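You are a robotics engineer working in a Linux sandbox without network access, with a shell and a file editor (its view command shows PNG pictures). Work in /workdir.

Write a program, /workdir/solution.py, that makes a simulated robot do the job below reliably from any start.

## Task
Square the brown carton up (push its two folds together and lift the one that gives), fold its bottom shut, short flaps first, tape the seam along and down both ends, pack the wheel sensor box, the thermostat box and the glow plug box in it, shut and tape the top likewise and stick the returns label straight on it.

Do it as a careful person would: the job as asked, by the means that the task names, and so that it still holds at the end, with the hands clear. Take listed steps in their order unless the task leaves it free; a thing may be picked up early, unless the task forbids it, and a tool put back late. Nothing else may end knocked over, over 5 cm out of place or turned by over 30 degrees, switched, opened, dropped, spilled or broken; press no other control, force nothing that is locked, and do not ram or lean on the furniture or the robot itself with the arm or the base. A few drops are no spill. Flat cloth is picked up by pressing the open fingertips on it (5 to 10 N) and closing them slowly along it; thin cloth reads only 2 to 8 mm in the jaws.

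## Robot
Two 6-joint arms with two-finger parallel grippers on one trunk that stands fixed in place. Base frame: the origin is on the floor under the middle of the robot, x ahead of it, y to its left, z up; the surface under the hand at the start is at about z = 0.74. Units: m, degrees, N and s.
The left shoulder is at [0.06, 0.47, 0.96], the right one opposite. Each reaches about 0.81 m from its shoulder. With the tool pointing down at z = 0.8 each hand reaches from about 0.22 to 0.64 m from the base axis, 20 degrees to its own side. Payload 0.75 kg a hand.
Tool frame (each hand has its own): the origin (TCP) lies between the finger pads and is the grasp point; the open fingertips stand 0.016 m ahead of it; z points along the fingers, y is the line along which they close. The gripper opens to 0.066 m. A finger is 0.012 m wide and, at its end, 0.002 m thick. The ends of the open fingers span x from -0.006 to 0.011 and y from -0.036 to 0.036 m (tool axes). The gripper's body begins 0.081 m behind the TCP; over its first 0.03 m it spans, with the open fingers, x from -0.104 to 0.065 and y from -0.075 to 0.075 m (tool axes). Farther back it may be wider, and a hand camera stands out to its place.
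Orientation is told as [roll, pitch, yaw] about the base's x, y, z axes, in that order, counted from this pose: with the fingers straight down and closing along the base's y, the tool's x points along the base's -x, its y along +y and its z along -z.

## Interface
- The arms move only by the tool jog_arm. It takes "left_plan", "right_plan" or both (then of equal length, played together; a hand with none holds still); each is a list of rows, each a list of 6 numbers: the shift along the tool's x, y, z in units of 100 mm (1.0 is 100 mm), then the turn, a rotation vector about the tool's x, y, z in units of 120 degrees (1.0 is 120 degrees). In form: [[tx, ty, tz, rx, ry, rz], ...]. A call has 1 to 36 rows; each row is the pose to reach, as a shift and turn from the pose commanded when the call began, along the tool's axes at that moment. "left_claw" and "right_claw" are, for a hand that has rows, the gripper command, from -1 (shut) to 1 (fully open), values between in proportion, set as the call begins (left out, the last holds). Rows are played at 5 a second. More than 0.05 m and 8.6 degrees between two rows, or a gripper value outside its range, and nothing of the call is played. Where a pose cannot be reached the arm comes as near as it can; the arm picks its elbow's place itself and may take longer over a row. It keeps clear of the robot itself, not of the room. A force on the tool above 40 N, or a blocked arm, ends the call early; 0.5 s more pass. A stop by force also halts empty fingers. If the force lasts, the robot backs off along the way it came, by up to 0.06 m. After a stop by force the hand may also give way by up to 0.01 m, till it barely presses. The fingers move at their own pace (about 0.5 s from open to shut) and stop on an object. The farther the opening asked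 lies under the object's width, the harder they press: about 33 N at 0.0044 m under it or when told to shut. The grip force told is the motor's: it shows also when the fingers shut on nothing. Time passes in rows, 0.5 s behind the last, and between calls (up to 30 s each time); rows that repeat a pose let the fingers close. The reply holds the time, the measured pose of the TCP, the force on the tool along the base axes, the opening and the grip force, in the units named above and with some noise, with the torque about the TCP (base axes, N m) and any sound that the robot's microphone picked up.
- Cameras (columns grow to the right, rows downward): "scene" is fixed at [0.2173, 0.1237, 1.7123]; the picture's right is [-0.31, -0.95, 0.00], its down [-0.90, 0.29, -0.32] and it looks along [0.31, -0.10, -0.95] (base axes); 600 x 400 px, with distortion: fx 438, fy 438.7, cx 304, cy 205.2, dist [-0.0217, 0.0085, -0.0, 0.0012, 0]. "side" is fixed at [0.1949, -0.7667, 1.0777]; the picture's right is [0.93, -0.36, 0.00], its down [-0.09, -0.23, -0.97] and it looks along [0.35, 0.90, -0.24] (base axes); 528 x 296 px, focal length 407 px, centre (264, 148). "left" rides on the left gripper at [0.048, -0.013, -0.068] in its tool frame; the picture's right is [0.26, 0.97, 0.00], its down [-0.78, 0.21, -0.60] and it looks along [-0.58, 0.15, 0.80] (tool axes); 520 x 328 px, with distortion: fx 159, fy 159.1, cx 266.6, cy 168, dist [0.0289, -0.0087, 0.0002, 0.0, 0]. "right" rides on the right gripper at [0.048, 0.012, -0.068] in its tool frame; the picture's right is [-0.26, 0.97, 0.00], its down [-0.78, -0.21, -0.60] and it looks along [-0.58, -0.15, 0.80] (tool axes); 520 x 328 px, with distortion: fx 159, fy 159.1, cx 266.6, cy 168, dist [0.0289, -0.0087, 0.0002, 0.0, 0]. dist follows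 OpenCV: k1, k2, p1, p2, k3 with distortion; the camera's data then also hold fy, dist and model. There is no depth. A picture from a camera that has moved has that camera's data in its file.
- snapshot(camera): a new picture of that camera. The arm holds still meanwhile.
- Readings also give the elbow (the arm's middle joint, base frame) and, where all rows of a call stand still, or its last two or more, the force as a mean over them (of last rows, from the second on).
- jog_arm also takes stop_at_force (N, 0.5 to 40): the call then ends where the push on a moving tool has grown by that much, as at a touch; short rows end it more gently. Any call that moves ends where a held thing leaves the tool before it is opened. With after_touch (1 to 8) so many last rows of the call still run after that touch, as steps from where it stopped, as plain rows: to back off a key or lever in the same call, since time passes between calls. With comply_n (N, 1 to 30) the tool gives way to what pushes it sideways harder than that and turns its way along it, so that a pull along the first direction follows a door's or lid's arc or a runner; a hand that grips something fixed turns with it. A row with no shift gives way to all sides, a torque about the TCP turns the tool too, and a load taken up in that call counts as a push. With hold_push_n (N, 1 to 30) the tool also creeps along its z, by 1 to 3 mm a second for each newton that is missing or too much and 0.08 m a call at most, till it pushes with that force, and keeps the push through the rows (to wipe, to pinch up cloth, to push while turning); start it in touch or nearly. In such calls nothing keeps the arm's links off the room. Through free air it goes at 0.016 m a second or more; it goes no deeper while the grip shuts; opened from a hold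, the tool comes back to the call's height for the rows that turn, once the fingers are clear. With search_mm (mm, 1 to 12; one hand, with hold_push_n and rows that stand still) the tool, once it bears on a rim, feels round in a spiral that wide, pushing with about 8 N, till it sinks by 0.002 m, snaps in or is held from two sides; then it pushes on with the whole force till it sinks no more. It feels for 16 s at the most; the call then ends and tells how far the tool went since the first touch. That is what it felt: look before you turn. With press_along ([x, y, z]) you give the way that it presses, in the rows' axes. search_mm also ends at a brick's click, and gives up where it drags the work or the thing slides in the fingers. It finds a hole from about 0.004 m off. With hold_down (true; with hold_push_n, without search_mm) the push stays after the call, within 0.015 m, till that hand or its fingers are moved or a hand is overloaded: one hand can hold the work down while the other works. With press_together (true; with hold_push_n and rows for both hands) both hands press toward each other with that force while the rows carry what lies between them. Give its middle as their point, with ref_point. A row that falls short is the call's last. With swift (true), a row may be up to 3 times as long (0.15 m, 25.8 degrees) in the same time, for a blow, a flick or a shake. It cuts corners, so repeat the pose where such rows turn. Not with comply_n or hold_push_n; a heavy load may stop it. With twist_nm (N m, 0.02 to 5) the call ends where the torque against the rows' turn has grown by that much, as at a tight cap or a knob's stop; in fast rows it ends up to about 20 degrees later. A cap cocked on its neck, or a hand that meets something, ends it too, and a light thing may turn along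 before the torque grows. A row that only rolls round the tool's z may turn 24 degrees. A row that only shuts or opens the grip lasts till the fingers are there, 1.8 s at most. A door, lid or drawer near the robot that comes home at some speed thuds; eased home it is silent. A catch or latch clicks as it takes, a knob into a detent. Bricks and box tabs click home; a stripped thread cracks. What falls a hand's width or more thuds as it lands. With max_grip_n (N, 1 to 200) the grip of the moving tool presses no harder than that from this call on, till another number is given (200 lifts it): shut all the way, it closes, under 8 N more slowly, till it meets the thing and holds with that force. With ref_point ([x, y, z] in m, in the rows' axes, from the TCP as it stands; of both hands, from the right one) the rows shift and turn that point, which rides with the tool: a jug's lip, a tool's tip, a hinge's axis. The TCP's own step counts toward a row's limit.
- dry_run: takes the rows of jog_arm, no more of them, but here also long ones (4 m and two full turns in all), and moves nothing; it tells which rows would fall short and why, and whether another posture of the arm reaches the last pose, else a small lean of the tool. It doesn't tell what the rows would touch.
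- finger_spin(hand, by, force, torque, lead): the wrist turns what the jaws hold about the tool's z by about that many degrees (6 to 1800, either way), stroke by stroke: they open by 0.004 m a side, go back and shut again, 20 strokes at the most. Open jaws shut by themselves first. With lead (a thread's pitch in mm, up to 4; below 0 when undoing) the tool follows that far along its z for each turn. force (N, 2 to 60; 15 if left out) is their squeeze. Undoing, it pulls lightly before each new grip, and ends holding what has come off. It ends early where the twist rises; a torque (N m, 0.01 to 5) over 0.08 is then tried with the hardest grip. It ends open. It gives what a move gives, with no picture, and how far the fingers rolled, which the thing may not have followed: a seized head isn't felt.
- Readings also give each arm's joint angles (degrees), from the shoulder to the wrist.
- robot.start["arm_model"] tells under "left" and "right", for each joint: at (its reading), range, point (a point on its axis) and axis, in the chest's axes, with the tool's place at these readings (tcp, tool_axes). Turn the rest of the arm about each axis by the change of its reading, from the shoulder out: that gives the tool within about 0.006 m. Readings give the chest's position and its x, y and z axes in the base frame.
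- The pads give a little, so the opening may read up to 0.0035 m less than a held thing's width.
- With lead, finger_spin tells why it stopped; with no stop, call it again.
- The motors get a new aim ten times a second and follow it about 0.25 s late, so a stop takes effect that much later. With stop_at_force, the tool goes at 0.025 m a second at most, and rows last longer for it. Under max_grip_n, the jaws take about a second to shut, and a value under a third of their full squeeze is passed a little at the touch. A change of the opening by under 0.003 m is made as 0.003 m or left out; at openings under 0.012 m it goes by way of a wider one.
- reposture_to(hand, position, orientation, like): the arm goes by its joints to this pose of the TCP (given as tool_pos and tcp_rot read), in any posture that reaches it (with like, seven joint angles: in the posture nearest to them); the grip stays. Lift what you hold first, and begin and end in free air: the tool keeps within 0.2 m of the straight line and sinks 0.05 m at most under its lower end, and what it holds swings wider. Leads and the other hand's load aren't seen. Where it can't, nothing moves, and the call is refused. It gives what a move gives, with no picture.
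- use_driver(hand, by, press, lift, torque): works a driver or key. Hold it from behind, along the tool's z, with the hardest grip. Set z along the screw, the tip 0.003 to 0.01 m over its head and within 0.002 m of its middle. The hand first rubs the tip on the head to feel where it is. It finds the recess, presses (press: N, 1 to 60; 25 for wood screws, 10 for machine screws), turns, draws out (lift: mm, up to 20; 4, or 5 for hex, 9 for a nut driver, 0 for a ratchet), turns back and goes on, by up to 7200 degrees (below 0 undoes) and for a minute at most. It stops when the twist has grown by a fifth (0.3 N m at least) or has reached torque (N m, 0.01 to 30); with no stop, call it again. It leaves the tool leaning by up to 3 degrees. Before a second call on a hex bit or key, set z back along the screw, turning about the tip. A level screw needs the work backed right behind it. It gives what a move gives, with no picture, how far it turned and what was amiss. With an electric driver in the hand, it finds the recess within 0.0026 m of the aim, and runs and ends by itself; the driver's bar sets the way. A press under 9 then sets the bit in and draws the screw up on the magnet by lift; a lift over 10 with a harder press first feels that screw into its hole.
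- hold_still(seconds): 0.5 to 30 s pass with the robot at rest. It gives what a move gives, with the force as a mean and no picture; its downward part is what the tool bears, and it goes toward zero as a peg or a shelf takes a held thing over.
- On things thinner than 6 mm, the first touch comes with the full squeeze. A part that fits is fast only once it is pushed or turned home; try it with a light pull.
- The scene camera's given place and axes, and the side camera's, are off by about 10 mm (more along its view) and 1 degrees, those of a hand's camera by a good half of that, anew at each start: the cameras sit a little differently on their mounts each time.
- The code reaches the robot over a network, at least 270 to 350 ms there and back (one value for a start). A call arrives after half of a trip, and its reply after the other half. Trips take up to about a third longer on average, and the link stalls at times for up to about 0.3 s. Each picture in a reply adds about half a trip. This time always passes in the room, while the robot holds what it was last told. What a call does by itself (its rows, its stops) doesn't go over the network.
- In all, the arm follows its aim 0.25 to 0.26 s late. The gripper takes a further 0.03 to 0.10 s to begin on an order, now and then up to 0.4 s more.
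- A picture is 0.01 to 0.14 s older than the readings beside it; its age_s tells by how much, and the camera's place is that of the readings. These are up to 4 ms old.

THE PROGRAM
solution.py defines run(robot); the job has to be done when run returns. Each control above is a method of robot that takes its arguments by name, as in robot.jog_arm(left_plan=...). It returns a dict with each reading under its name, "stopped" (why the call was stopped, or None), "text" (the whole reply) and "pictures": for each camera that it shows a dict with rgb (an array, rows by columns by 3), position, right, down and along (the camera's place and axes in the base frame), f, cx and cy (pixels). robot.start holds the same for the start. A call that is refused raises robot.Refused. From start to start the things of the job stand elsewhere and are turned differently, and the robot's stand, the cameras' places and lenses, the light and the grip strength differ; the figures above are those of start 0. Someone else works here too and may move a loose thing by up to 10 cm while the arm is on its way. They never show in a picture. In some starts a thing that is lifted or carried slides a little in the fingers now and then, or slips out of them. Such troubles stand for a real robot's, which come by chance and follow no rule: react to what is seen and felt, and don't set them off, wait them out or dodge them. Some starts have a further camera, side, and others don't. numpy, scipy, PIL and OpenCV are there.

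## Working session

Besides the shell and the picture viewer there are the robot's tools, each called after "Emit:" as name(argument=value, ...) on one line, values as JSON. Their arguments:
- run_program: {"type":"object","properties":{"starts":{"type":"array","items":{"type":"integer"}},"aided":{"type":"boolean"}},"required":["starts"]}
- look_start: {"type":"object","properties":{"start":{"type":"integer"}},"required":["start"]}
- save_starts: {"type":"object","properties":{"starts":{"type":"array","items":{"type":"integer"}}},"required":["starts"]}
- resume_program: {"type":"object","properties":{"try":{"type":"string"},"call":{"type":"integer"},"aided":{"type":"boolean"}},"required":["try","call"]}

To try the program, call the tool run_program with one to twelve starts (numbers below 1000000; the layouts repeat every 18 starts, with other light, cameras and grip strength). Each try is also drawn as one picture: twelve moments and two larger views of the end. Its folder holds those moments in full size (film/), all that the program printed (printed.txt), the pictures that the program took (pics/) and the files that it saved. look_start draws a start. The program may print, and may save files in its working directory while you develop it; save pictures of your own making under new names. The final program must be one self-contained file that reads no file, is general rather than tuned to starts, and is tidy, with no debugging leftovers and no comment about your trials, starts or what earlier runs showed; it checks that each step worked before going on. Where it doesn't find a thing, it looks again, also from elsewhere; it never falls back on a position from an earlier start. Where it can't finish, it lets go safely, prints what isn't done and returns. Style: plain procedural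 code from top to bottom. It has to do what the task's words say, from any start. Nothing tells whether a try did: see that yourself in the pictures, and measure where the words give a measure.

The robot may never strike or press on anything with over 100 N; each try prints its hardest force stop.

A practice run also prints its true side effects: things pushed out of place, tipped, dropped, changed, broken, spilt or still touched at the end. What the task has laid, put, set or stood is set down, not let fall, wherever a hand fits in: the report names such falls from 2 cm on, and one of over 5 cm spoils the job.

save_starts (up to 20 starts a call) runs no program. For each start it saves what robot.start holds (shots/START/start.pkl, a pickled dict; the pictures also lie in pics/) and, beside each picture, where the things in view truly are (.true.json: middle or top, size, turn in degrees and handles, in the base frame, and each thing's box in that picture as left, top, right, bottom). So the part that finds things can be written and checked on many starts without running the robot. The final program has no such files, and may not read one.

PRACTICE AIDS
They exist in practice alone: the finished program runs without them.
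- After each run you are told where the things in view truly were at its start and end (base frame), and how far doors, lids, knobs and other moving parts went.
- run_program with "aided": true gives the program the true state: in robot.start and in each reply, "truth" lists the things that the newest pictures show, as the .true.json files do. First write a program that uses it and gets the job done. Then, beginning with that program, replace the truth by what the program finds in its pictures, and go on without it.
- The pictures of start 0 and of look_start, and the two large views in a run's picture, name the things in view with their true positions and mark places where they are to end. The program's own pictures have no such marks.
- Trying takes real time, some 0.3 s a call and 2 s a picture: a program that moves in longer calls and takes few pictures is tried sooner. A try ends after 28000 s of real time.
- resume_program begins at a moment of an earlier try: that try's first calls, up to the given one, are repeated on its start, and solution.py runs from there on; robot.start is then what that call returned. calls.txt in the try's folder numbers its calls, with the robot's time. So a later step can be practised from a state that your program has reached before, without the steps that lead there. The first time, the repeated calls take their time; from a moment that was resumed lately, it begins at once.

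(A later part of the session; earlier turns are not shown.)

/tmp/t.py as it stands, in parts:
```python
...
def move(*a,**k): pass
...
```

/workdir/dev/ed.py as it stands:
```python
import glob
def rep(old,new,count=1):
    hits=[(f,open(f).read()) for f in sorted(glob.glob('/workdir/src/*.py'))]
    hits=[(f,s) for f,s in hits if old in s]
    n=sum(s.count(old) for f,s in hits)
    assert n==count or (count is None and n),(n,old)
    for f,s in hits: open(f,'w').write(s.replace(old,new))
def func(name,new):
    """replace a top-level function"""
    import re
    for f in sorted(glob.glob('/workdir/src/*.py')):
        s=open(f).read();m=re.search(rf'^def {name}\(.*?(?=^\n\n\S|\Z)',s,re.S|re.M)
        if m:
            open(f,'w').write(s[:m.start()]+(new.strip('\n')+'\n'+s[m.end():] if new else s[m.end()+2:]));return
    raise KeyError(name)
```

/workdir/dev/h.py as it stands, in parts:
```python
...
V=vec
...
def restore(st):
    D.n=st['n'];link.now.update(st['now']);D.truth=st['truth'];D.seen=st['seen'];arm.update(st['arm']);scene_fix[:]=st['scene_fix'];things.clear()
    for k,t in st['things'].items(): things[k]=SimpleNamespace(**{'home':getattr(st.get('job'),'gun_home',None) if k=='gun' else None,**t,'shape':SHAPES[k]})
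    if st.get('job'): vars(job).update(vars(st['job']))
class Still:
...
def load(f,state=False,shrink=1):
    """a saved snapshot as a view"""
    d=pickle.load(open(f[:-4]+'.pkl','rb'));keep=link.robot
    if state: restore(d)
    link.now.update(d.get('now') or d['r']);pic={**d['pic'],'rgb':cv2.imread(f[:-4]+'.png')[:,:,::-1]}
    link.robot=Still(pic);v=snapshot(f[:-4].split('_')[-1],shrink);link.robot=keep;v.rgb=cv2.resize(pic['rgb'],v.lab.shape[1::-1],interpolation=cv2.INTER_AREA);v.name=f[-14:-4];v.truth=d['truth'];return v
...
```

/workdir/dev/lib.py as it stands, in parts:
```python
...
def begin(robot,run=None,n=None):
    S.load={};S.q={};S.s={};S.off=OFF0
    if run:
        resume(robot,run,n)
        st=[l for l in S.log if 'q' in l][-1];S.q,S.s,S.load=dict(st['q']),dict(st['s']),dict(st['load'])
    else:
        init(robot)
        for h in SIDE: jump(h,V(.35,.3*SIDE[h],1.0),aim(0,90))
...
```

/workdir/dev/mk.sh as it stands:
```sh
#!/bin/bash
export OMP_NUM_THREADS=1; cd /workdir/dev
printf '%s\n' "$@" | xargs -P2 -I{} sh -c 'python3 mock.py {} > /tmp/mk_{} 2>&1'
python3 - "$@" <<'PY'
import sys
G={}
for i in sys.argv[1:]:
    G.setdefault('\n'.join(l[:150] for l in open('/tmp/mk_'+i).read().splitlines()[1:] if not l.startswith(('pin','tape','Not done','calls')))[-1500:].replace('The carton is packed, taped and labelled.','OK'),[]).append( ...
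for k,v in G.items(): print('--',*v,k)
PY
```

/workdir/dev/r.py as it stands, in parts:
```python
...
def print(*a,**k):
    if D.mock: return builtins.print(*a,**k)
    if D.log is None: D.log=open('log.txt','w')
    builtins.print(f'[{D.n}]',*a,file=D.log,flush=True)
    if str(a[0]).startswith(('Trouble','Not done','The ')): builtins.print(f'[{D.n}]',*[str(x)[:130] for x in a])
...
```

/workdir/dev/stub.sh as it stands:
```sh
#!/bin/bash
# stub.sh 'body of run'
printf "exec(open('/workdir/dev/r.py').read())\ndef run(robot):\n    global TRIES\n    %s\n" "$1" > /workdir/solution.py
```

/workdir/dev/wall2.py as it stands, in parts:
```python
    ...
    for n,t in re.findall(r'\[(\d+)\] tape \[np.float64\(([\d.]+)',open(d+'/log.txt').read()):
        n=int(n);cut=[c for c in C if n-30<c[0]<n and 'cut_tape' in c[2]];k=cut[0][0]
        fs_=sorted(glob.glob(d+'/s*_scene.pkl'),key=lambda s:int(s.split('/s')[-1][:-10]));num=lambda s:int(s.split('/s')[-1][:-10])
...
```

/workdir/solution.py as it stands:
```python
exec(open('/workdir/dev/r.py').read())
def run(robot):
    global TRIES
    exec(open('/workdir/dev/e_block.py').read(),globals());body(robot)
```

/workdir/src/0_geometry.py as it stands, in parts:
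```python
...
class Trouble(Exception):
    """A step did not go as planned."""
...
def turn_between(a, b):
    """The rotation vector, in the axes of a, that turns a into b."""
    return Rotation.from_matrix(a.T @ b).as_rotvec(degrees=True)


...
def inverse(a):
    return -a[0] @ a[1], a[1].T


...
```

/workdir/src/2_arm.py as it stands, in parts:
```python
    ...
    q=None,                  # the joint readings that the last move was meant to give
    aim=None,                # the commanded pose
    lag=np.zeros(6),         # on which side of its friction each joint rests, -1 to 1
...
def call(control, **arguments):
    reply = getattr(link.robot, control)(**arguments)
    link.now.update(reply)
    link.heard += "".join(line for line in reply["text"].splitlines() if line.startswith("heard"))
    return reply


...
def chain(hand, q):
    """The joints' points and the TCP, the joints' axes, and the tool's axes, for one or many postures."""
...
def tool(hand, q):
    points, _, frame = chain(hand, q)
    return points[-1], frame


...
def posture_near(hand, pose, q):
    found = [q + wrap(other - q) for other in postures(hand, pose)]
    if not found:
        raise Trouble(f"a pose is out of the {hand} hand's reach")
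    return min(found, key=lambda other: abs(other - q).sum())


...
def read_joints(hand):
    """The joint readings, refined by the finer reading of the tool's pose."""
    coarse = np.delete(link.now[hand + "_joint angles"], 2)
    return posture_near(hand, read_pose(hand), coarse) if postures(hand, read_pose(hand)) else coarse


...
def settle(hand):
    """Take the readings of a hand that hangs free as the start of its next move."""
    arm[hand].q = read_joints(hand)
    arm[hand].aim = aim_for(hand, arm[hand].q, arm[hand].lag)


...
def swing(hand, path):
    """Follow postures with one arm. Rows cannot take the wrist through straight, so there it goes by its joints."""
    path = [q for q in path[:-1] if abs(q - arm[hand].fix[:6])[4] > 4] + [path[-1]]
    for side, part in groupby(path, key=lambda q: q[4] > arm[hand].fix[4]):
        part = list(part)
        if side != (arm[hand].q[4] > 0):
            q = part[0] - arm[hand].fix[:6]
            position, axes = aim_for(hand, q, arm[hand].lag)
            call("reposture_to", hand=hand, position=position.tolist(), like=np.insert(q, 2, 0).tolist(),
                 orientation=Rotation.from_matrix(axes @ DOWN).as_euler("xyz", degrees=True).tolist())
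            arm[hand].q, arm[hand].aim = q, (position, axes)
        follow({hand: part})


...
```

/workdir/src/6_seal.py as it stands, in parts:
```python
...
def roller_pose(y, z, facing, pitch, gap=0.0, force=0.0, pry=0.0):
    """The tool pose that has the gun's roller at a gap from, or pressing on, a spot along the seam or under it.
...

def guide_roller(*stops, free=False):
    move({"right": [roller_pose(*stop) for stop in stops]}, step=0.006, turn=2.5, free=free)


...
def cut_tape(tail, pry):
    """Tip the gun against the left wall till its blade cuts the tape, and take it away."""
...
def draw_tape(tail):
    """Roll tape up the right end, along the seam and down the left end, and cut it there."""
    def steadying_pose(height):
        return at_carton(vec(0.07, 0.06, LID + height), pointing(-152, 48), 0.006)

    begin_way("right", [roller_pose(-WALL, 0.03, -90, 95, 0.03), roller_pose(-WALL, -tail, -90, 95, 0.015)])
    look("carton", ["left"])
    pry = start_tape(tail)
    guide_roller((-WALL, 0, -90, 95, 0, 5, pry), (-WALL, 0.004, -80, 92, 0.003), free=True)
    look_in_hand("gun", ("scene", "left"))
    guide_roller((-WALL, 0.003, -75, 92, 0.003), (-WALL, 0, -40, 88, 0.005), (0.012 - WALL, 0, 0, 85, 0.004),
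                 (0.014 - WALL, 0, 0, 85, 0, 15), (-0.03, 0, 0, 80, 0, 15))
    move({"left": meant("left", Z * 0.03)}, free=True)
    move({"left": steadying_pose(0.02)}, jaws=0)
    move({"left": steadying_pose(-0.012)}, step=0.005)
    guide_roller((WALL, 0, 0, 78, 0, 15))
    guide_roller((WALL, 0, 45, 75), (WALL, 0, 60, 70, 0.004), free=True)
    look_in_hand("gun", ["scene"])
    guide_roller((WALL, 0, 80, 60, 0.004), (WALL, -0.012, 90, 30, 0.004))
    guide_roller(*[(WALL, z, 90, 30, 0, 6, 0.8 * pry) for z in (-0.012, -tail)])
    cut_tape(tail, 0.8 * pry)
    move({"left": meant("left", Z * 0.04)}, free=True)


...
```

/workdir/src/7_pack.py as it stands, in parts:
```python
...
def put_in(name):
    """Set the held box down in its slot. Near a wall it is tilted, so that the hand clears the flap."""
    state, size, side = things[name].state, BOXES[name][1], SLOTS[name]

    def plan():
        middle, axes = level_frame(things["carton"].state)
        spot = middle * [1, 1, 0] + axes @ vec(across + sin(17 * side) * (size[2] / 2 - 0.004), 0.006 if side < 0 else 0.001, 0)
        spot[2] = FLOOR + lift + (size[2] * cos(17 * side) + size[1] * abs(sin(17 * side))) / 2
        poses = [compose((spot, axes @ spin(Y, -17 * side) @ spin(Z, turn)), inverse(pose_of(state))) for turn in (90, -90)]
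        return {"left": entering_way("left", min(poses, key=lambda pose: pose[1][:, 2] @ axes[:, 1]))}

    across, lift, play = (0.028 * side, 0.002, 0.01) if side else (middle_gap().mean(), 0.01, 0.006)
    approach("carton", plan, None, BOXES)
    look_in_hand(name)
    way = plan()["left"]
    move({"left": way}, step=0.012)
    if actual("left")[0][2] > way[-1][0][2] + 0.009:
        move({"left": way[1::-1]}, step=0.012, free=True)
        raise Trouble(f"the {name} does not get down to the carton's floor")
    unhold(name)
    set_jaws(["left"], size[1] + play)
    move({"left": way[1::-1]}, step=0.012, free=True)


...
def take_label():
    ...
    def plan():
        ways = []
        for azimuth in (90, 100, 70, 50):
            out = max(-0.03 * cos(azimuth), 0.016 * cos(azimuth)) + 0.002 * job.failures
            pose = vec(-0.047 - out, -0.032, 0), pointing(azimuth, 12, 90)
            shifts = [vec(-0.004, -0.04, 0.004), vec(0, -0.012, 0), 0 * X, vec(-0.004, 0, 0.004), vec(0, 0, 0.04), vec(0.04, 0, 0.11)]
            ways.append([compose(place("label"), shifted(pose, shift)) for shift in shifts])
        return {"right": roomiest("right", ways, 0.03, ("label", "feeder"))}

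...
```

```bash
cd /workdir && cat > dev/e_block.py <<'EOF'
def sh(*degs):
    h='right';o,f=tool(h,D.c);rows=[]
    for d in degs:
        p,a=tool(h,D.c+V(0,d,0,0,0,0));rows.append(np.r_[(p-o)@f*10,turn_between(f,a)/120].tolist())
    r=call('jog_arm',right_plan=rows);D.c=D.c+V(0,degs[-1],0,0,0,0)
    if r['stopped']: D.c=read_joints(h)
    builtins.print(f"t{r['time_s']-1148:.0f}",f'{degs[-1]:.1f}/{len(degs)}',f"q {read_joints(h)[1]:.1f} e {D.c[1]-read_joints(h)[1]:.1f} Fz {r[h+'_contact_force'][2]:.1f}",(r['stopped'] or '')[8:18])
def body(robot):
    begin(robot);D.c=read_joints('right')
    sh(-2,-2.5,-3,-3.5);sh(-.5,-1,-1.5,-2)
    for k in range(3): sh(0,0,0,0,0)
    sh(2,4);sh(-1);sh(-1);sh(-1);sh(-1);sh(-1)
    sh(*np.linspace(0,52-D.c[1],5)[1:])
    sh(*-np.arange(3.5,9,.55))
    sh(*np.linspace(0,52-D.c[1],5)[1:])
    sh(*-np.arange(3.5,14,1.5))
    sh(*np.linspace(0,52-D.c[1],7)[1:])
    sh(*-np.arange(3.5,18,3))
    sh(-1);sh(-1);sh(-1);sh(-1);sh(-1);sh(-1)
EOF
```

```text
(no output)
```

Emit:
resume_program(try="090_start102", call=420)

```text
start 102: the program ran to its end; ended at 1181 s after 23 calls; force stops 1, the hardest at 40 N; side effects: returns carton front top is still touched; returns gun is still touched; picture: runs/095_start102/film.png
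truly, at the start (base frame, m): wheel sensor box middle [0.428, 0.38, 0.758], turned -163.0 degrees; brown carton inside top [0.435, 0.065, 0.828], turned -90.0 degrees; thermostat box middle [0.455, 0.254, 0.76], turned 81.0 degrees; glow plug box middle [0.575, 0.259, 0.754], turned -76.0 degrees; returns label middle [0.405, -0.33, 0.815], turned -90.0 degrees; brown carton left bottom flap middle [0.39, 0.1, 0.749], turned to 0.0 degrees (shut 90.0, open 0.0); brown carton front bottom flap middle [0.386, 0.065, 0.742], turned to 0.0 degrees (shut 90.0, open 0.0); brown carton left wall middle [0.48, 0.1, 0.749], turned to 2.0 degrees (shut 90.0, open 0.0); brown carton back bottom flap middle [0.386, -0.105, 0.752], turned to 0.0 degrees (shut 90.0, open 0.0); brown carton left top flap middle [0.57, 0.1, 0.749], turned to 0.0 degrees (shut 90.0, open 0.0); brown carton right bottom flap middle [0.39, -0.14, 0.745], turned to -0.0 degrees (shut 90.0, open 0.0); brown carton front top flap middle [0.574, 0.065, 0.742], turned to 0.0 degrees (shut 90.0, open 0.0); brown carton back wall middle [0.48, -0.105, 0.752], turned to 178.0 degrees (shut 90.0, open 0.0); label feeder middle [0.431, -0.33, 0.777], turned -90.0 degrees; brown carton back top flap middle [0.574, -0.105, 0.752], turned to 0.0 degrees (shut 90.0, open 0.0); brown carton right top flap middle [0.57, -0.14, 0.745], turned to -0.0 degrees (shut 90.0, open 0.0)
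truly, at the end (base frame, m): brown carton middle [0.507, -0.009, 0.792], turned -58.0 degrees; returns label middle [0.405, -0.33, 0.815], turned -90.0 degrees; brown carton front top flap middle [0.47, -0.031, 0.843], turned to 90.2 degrees (shut 90.0, open 0.0); red tape gun middle [0.315, 0.129, 0.954], turned -57.0 degrees; brown carton left top flap middle [0.394, 0.011, 0.838], turned to 91.1 degrees (shut 90.0, open 0.0); brown carton left wall middle [0.37, 0.047, 0.792], turned to 87.8 degrees (shut 90.0, open 0.0); brown carton back top flap middle [0.399, -0.083, 0.843], turned to 90.2 degrees (shut 90.0, open 0.0); brown carton right top flap middle [0.474, -0.125, 0.839], turned to 89.9 degrees (shut 90.0, open 0.0); brown carton back wall middle [0.362, -0.105, 0.792], turned to 92.2 degrees (shut 90.0, open 0.0); brown carton right wall middle [0.498, -0.161, 0.792], turned to 87.8 degrees (shut 90.0, open 0.0); label feeder middle [0.431, -0.33, 0.777], turned -90.0 degrees; carton leaflet middle [0.849, -0.04, 0.873], turned -90.0 degrees
truly, parts that move: brown carton left bottom flap turns from 90 (shut) to 0 (open) degrees: 0 at the start, 0 to 0 on the way, 0 at the end; brown carton front bottom flap turns from 90 (shut) to 0 (open) degrees: 0 at the start, 0 to 0 on the way, 0 at the end; brown carton left wall turns from 90 (shut) to 0 (open) degrees: 2 at the start, 2 to 87.8 on the way, 87.8 at the end; brown carton back bottom flap turns from 90 (shut) to 0 (open) degrees: 0 at the start, 0 to 0 on the way, 0 at the end; brown carton left top flap turns from 90 (shut) to 0 (open) degrees: 0 at the start, 0 to 91.1 on the way, 91.1 at the end; brown carton right bottom flap turns from 90 (shut) to 0 (open) degrees: -0 at the start, -0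 to -0 on the way, -0 at the end; brown carton front top flap turns from 90 (shut) to 0 (open) degrees: 0 at the start, 0 to 90.2 on the way, 90.2 at the end; brown carton back wall turns from 90 (shut) to 0 (open) degrees: 178 at the start, 92.2 to 178 on the way, 92.2 at the end
t2 -3.5/4 q 50.5 e -3.2 Fz -8.1 
t4 -2.0/4 q 48.6 e -3.4 Fz -9.2 
t6 0.0/5 q 48.6 e -3.4 Fz -9.2 
t8 0.0/5 q 48.6 e -3.4 Fz -8.5 
t9 0.0/5 q 48.6 e -3.4 Fz -8.7 
t11 4.0/2 q 49.4 e -0.1 Fz -1.1 
t12 -1.0/1 q 49.4 e -1.1 Fz -3.8 
t13 -1.0/1 q 49.4 e -2.1 Fz -5.4 
t14 -1.0/1 q 49.4 e -3.1 Fz -8.9 
t15 -1.0/1 q 48.2 e -3.0 Fz -8.4 
t16 -1.0/1 q 47.4 e -3.1 Fz -9.4 
t17 7.7/4 q 51.9 e 0.1 Fz -0.8 
t20 -8.4/10 q 51.7 e 0.0 Fz -2.6 in row 10 
t22 0.3/4 q 51.8 e 0.2 Fz -0.6 
t24 -12.5/7 q 51.7 e 0.0 Fz -2.7 in row 6 (
t26 0.3/6 q 51.8 e 0.2 Fz -0.8 
t27 -15.5/5 q 51.8 e 0.0 Fz -2.4 in row 5 (
t28 -1.0/1 q 51.8 e -1.0 Fz -5.4 
t29 -1.0/1 q 51.8 e -2.0 Fz -8.8 
t30 -1.0/1 q 51.7 e -3.0 Fz -9.6 
t31 -1.0/1 q 50.9 e -3.1 Fz -9.3 
t32 -1.0/1 q 49.2 e -2.5 Fz -9.2 
t33 -1.0/1 q 48.4 e -2.6 Fz -8.7
```

```bash
cd /workdir; cat > dev/tq.py <<'EOF'
exec(open('/workdir/dev/h.py').read())
def tq(hand,q,w,held):
    points,axes,frame=chain(hand,q)
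    weights=[(1,7.8,(points[1]+points[2])/2),(2,7.8,(points[2]+points[3])/2),(4,9.8,points[4]+frame[:,2]*.08),(5,w,points[6]+frame@held)]
    return sum(weight*np.cross(axes[1],middle-points[1])[2] for last,weight,middle in weights)
H=inverse(GUN_GRIP)[0]+inverse(GUN_GRIP)[1]@V(.1025,.06,0)
if __name__=='__main__':
  print('fail',tq('right',V(81.3,50.8,68.8,61.4,-55.2,-88.1),5,H))
  for run in sys.argv[1:]:
    for d in sorted(glob.glob(f'/workdir/runs/{run}*/calls.pkl')):
        f=open(d,'rb');L=[];prev=None
        while f.peek(1):
            n,name,st,k,r=pickle.load(f)
            for h in SIDE:
                if h+'_plan' in k:
                    q=np.delete(r[h+'_joint angles'],2);gun=h=='right' and .017<r['right_opening']<.03 and r['right_finger_force']>15
                    t=tq(h,q,5*gun,H)
                    if abs(t)>12.3 or r['stopped']: L.append(f"{n}{h[0]}:{st.split('>')[-2].split(':')[0][:4] if '>' in st else ''} q{q[1]:.0f} {-t:.1f} F{r[h+'_contact_force'][2]:.0f}"+('STOP' if r['stopped'] else ''))
        print(d.split('/')[-2],*L,sep=' | ')
EOF
python3 dev/tq.py 082 091 089_start43 078_start43
```

```text
fail -12.99779376078809
082_start43
091_start100 | 154r:grip q60 12.9 F7 | 191r:put_ q59 12.8 F0 | 230r:grip q59 12.8 F5 | 267r:put_ q58 12.8 F2 | 465r:grip q58 12.8 F5 | 490r:draw q54 13.2 F-2 | 491r:draw q56 13.1 F1 | 492r:cut_ q50 12.7 F-9 | 493r:cut_ q44 12.3 F-9 | 494r:cut_ q48 12.8 F-2 | 502r:put_ q58 12.7 F-0
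091_start102 | 152r:grip q59 12.9 F5 | 190r:put_ q58 12.8 F1 | 379r:grip q58 12.8 F4 | 404r:draw q51 13.0 F-1 | 405r:draw q54 12.9 F1 | 406r:cut_ q49 12.6 F-9 | 408r:cut_ q47 12.6 F-2 | 416r:put_ q58 12.8 F-1
091_start111 | 181r:draw q41 12.5 F-5 | 182r:draw q43 12.5 F-1 | 440r:draw q51 13.0 F-1 | 441r:draw q53 12.9 F0 | 442r:cut_ q48 12.5 F-10 | 444r:cut_ q45 12.6 F-1
091_start116 | 152r:grip q55 12.7 F5 | 192r:put_ q54 12.6 F2 | 245r:grip q55 12.6 F5 | 285r:put_ q54 12.6 F1 | 338r:grip q54 12.6 F6 | 375r:put_ q54 12.5 F1 | 556r:grip q54 12.5 F10 | 581r:draw q51 13.0 F-1 | 582r:draw q53 12.9 F-0 | 583r:cut_ q48 12.5 F-10 | 585r:cut_ q46 12.6 F-2 | 593r:put_ q53 12.5 F0
089_start43
```

```bash
cd /workdir && python3 - <<'EOF'
import sys;sys.path.insert(0,'/workdir/dev')
from ed import *
func('aim_for','''
def gravity(hand, q):
    """The torque that the weights of an arm and its load put on each joint."""
    points, axes, frame = chain(hand, q)
    weights = [(1, 7.8, (points[1] + points[2]) / 2), (2, 7.8, (points[2] + points[3]) / 2),
               (4, 9.8, points[4] + frame[:, 2] * 0.08)]
    weights += [(5, arm[hand].weight, points[6] + frame @ ball[:3]) for ball in arm[hand].held[:1]]
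    return vec(*[sum(weight * np.cross(axes[j], middle - points[j])[2]
                     for last, weight, middle in weights if j <= last) for j in range(6)])


def aim_for(hand, q, lag):
    """The joint angles to aim at so that the soft joints, with their sag and friction, come to read q."""
    torque = gravity(hand, q)
    sag = torque * vec(0, 0.18, 0.08, 0.5, 0.35, 0.5)
    friction = vec(0.19, 0.54, 0.14, 0.2, 0.25, 0.2) + abs(torque) * vec(0, 0.075, 0.075, 0.1, 0.15, 0)
    return q + sag + lag * friction
''')
rep("aim=None,                # the commanded pose","aim=None,                # the joint angles of the commanded pose")
func('follow','''
def rows_between(hand, aim, end):
    """How many rows a step takes. A heavily loaded shoulder stalls unless it lifts slowly."""
    a, b = tool(hand, aim), tool(hand, end)
    fastest = np.interp(abs(gravity(hand, aim)[1]), (10.5, 11.7, 12.5), (9, 2, 0.35))
    return 1 + int(max(norm(b[0] - a[0]) / 0.049, norm(turn_between(a[1], b[1])) / 8.5, (aim - end)[1] / fastest))


def follow(paths, **options):
    """Play lists of postures, one for each hand, as rows."""
    rows = {hand: [(arm[hand].q, arm[hand].lag, arm[hand].aim)] for hand in paths}
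    for step in zip(*paths.values()):
        ends = {}
        for hand, q in zip(paths, step):
            q = q - arm[hand].fix[:6]
            before, lag, aim = rows[hand][-1]
            lag = np.clip(lag + (q - before) / 0.08, -1, 1)
            ends[hand] = q, lag, aim, aim_for(hand, q, lag)
        parts = max(rows_between(hand, *ends[hand][2:]) for hand in paths)
        for hand, (q, lag, aim, end) in ends.items():
            rows[hand] += [(q, lag, between) for between in np.linspace(aim, end, parts + 1)[1:]]
    for first in range(1, max(map(len, rows.values())), ROWS):
        for hand in paths:
            origin, frame = tool(hand, arm[hand].aim)
            poses = [tool(hand, aim) for _, _, aim in rows[hand][first:first + ROWS]]
            options[hand + "_plan"] = [np.r_[(position - origin) @ frame * 10, turn_between(frame, axes) / 120].tolist()
                                       for position, axes in poses]
        reply = call("jog_arm", **options)
        if reply["stopped"] or "out of reach" in reply["text"]:
            for hand in paths:
                arm[hand].lag = -np.tanh(gravity(hand, read_joints(hand)))
                settle(hand)
            raise Trouble(reply["stopped"] or "a move fell short")
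        for hand in paths:
            arm[hand].q, arm[hand].lag, arm[hand].aim = rows[hand][first:first + ROWS][-1]
''')
rep('''            position, axes = aim_for(hand, q, arm[hand].lag)
''','''            aim = aim_for(hand, q, arm[hand].lag)
            position, axes = tool(hand, aim)
''')
rep("arm[hand].q, arm[hand].aim = q, (position, axes)","arm[hand].q, arm[hand].aim = q, aim")
rep("norm(b[0] - a[0]) / 0.049, norm(turn_between(a[1], b[1])) / 8.5,","norm(b[0] - a[0]) / 0.047, norm(turn_between(a[1], b[1])) / 8.2,")
func('guide_roller','''
def guide_roller(*stops, **options):
    move({"right": [roller_pose(*stop) for stop in stops]}, step=0.006, turn=2.5, **options)
''')
func('cut_tape','''
def end_tape(tail, first):
    """Roll the tape down the left wall, harder if need be, and tip the gun till its blade cuts it."""
    for pry in first + vec(0, 4, 8):
        if pry > first:
            guide_roller((WALL, -tail, 90, 30, 0.006))
        guide_roller((WALL, -0.022, 90, 30, 0.005), free=True)
        link.heard = ""
        guide_roller((WALL, -0.022, 90, 30, -0.005), *[(WALL, z, 90, 30, 0, 6, pry) for z in (-0.022, -tail)], pause=3)
        if "rip" in link.heard:
            break
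    link.heard = ""
    for pitch in (40, 50, 57, 64, 71):
        if "snap" not in link.heard:
            guide_roller((WALL, -tail, 90, pitch, 0, 5, pry))
    guide_roller((WALL, -tail, 90, 60, 0.024), (WALL, 0.04, 90, 63, 0.024), (-0.02, 0.05, 90, 75), free=True)
''')
rep('''    guide_roller(*[(WALL, z, 90, 30, 0, 6, 0.8 * pry) for z in (-0.012, -tail)])
    cut_tape(tail, 0.8 * pry)
''','''    end_tape(tail, 0.8 * pry)
''')
rep("vec(-0.047 - out, -0.032, 0)","vec(-0.049 - out, -0.032, 0)")
rep("way[-1][0][2] + 0.009:","way[-1][0][2] + 0.013:")
EOF
grep -n "aim" dev/mock.py dev/r.py dev/h.py | head; cat dev/mock.py | head -90
```

```text
dev/mock.py:7:        for k in SIDE: s.cmd[k]=aim_for(k,s.q[k],np.zeros(6))
dev/mock.py:20:        lo,hi=[2*q-posture_near(k,aim_for(k,q,np.ones(6)*e),q) for e in(1,-1)]
"""kinematic stand-in for the robot: finds refused rows, reach and joint-limit trouble. usage: mock.py layout..."""
exec(open('/workdir/dev/r.py').read())
class Mock:
    class Refused(Exception): pass
    def __init__(s):
        s.cmd={k:(V(.35,.3*SIDE[k],1),pointing(0,90)) for k in SIDE};s.q={k:postures(k,s.cmd[k])[0] for k in SIDE};s.o={k:.066 for k in SIDE};s.t=0;s.start=s.reply();s.said={}
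        for k in SIDE: s.cmd[k]=aim_for(k,s.q[k],np.zeros(6))
    def reply(s):
        r=dict(time_s=s.t,stopped=None,text='time_s\nheard: rip snap')
        for k in SIDE:
            p,R=tool(k,s.q[k]);r.update({k+'_tool_pos':p,k+'_tcp_rot':Rotation.from_matrix(R@DOWN).as_euler('xyz',degrees=True),k+'_contact_force':V(0,0,0),k+'_moment':V(0,0,0),k+'_opening':s.o[k],k+'_finger_force':23,k+'_joint angles':np.insert(s.q[k],2,0)})
        return r
    def say(s,what,k,val,*a):
        key=(stack(),what,k)
        if key not in s.said or val<s.said[key][0]: s.said[key]=(val,*a)
    def follow(s,k,c):
        q=posture_near(k,c,s.q[k])
        if (q<LOW).any() or (q>HIGH).any(): s.say('joint limit',k,0,q.round())
        if np.abs(q-s.q[k]).max()>35: s.say('jump',k,0,s.q[k].round(),q.round())
        lo,hi=[2*q-posture_near(k,aim_for(k,q,np.ones(6)*e),q) for e in(1,-1)]
        s.q[k]=np.clip(s.q[k],lo,hi)
    def check(s,ks):
        keep={k:arm[k].q for k in SIDE}
        for k in SIDE: arm[k].q=s.q[k]
        for k in ks:
            for n,g in zip(gapnames(),gaps(k,meant_joints(k)[None],s.o[k])[0]):
                travelling='travel' in stack()
                if g<(-.002 if travelling else -1 if n.startswith(('carton','label')) else -.016 if n.startswith('bench') else 0): s.say(n.rstrip('0123456789'),k,round(g,3))
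        for k in SIDE: arm[k].q=keep[k]
    def jog_arm(s,**a):
        ks=[k for k in SIDE if k+'_plan' in a];c0=dict(s.cmd)
        for i in range(len(a[ks[0]+'_plan'])):
            for k in ks:
                if k+'_claw' in a: s.o[k]=(a[k+'_claw']+1)*.033
                p0,R0=c0[k];r=a[k+'_plan'][i]
                c=(p0+R0@V(*r[:3])/10,R0@spin(V(*r[3:])*120))
                if norm(c[0]-s.cmd[k][0])>.05 or norm(turn_between(c[1],s.cmd[k][1]))>8.6: raise s.Refused('long row')
                s.cmd[k]=c;s.follow(k,c)
            s.t+=.2
            if i%2==0: s.check(ks)
        s.t+=.85
        return s.reply()
    def reposture_to(s,hand,position,orientation,like):
        s.cmd[hand]=(V(*position),Rotation.from_euler('xyz',orientation,degrees=True).as_matrix()@DOWN);s.q[hand]=np.delete(like,2);s.follow(hand,s.cmd[hand]);s.t+=2;return s.reply()
    def hold_still(s,seconds): s.t+=seconds;return s.reply()
def snapshot(camera,*a): return SimpleNamespace(camera=camera)
def in_view(v,n): return 1
def fit(*a): pass
def agreement(*a): return 1
def look_in_hand(*a): pass
def scan_flaps(*a): pass
def tape_share(*a): return 1
def locate(views,name,guesses,*a):
    s=things[name].state
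    s[:]=LAY.pop(name) if name in LAY else min(guesses,key=lambda g:abs(g-s).sum());return True
def grip(hands,force,least,most):
    for k in hands: D.robot.o[k]=link.now[k+'_opening']=max(0,(least+most)/2)
_wi=work_inside
def work_inside(*p,**k): D.swept=getattr(D,'swept',0)+1;_wi(*p,**k)
def look_inside(names):
    _inside(names);a=level_frame(things['carton'].state)[1];k=getattr(D,'swept',0)
    for i,n in enumerate(names): things[n].state[:3]+=a@V(SLOTS[n]*(.008 if k else -.008),.013*(-1)**(i+int(D.lay))*(len(names)==3 and k==i+1),0)
D.mock=True
ALL=pickle.load(open('/workdir/dev/layouts.pkl','rb'));FRESH=copy.deepcopy((arm,job))
QUIET=('fold_long','other'),('take_label','feeder'),('draw_tape','other'),('pin_lower','bench'),('_gun','bench'),('_gun','gun'),('take_box','box'),('pack:','box'),('centre_','box')
for i in sys.argv[1:]:
    D.lay=i;D.swept=0;LAY=dict(ALL[int(i)]);a,j=copy.deepcopy(FRESH);arm.update(a);vars(job).update(vars(j));D.n=0;m=Mock();t=time.process_time()
    print('--- layout',i);go(m,tries=1)
    for k,v in m.said.items():
        if 'travel' in k[0] or not any(a in k[0] and k[1].endswith(b) for a,b in QUIET): print('  ',*k,*v)
    print(f'calls {D.n} robot {m.t:.0f}s cpu {time.process_time()-t:.0f}s')
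```

```bash
cd /workdir && python3 - <<'EOF'
s=open('dev/mock.py').read()
s=s.replace("s.cmd[k]=aim_for(k,s.q[k],np.zeros(6))","s.cmd[k]=tool(k,aim_for(k,s.q[k],np.zeros(6)))").replace("2*q-posture_near(k,aim_for(k,q,np.ones(6)*e),q)","2*q-aim_for(k,q,np.ones(6)*e)")
open('dev/mock.py','w').write(s)
s=open('dev/h.py').read()
s=s.replace("    if st.get('job'): vars","    for h in SIDE:\n        if isinstance(arm[h].aim,tuple): arm[h].aim=posture_near(h,arm[h].aim,arm[h].q)\n    if st.get('job'): vars")
open('dev/h.py','w').write(s)
EOF
time dev/mk.sh 0 3; tail -1 /tmp/mk_0 /tmp/mk_3 2>/dev/null || (tail -n1 /tmp/mk_0; tail -n1 /tmp/mk_3)
```

```text
-- 0 OK
-- 3 OK
   square_up:110>pin_lower_layer:95 trunk left -0.0
calls 313 robot 1086s cpu 42s
calls 309 robot 1066s cpu 40s
real	0m42.267s
user	1m21.879s
sys	0m0.661s
```

```bash
cd /workdir && dev/stub.sh "go(robot,tries=3)"
```

```text
(no output)
```

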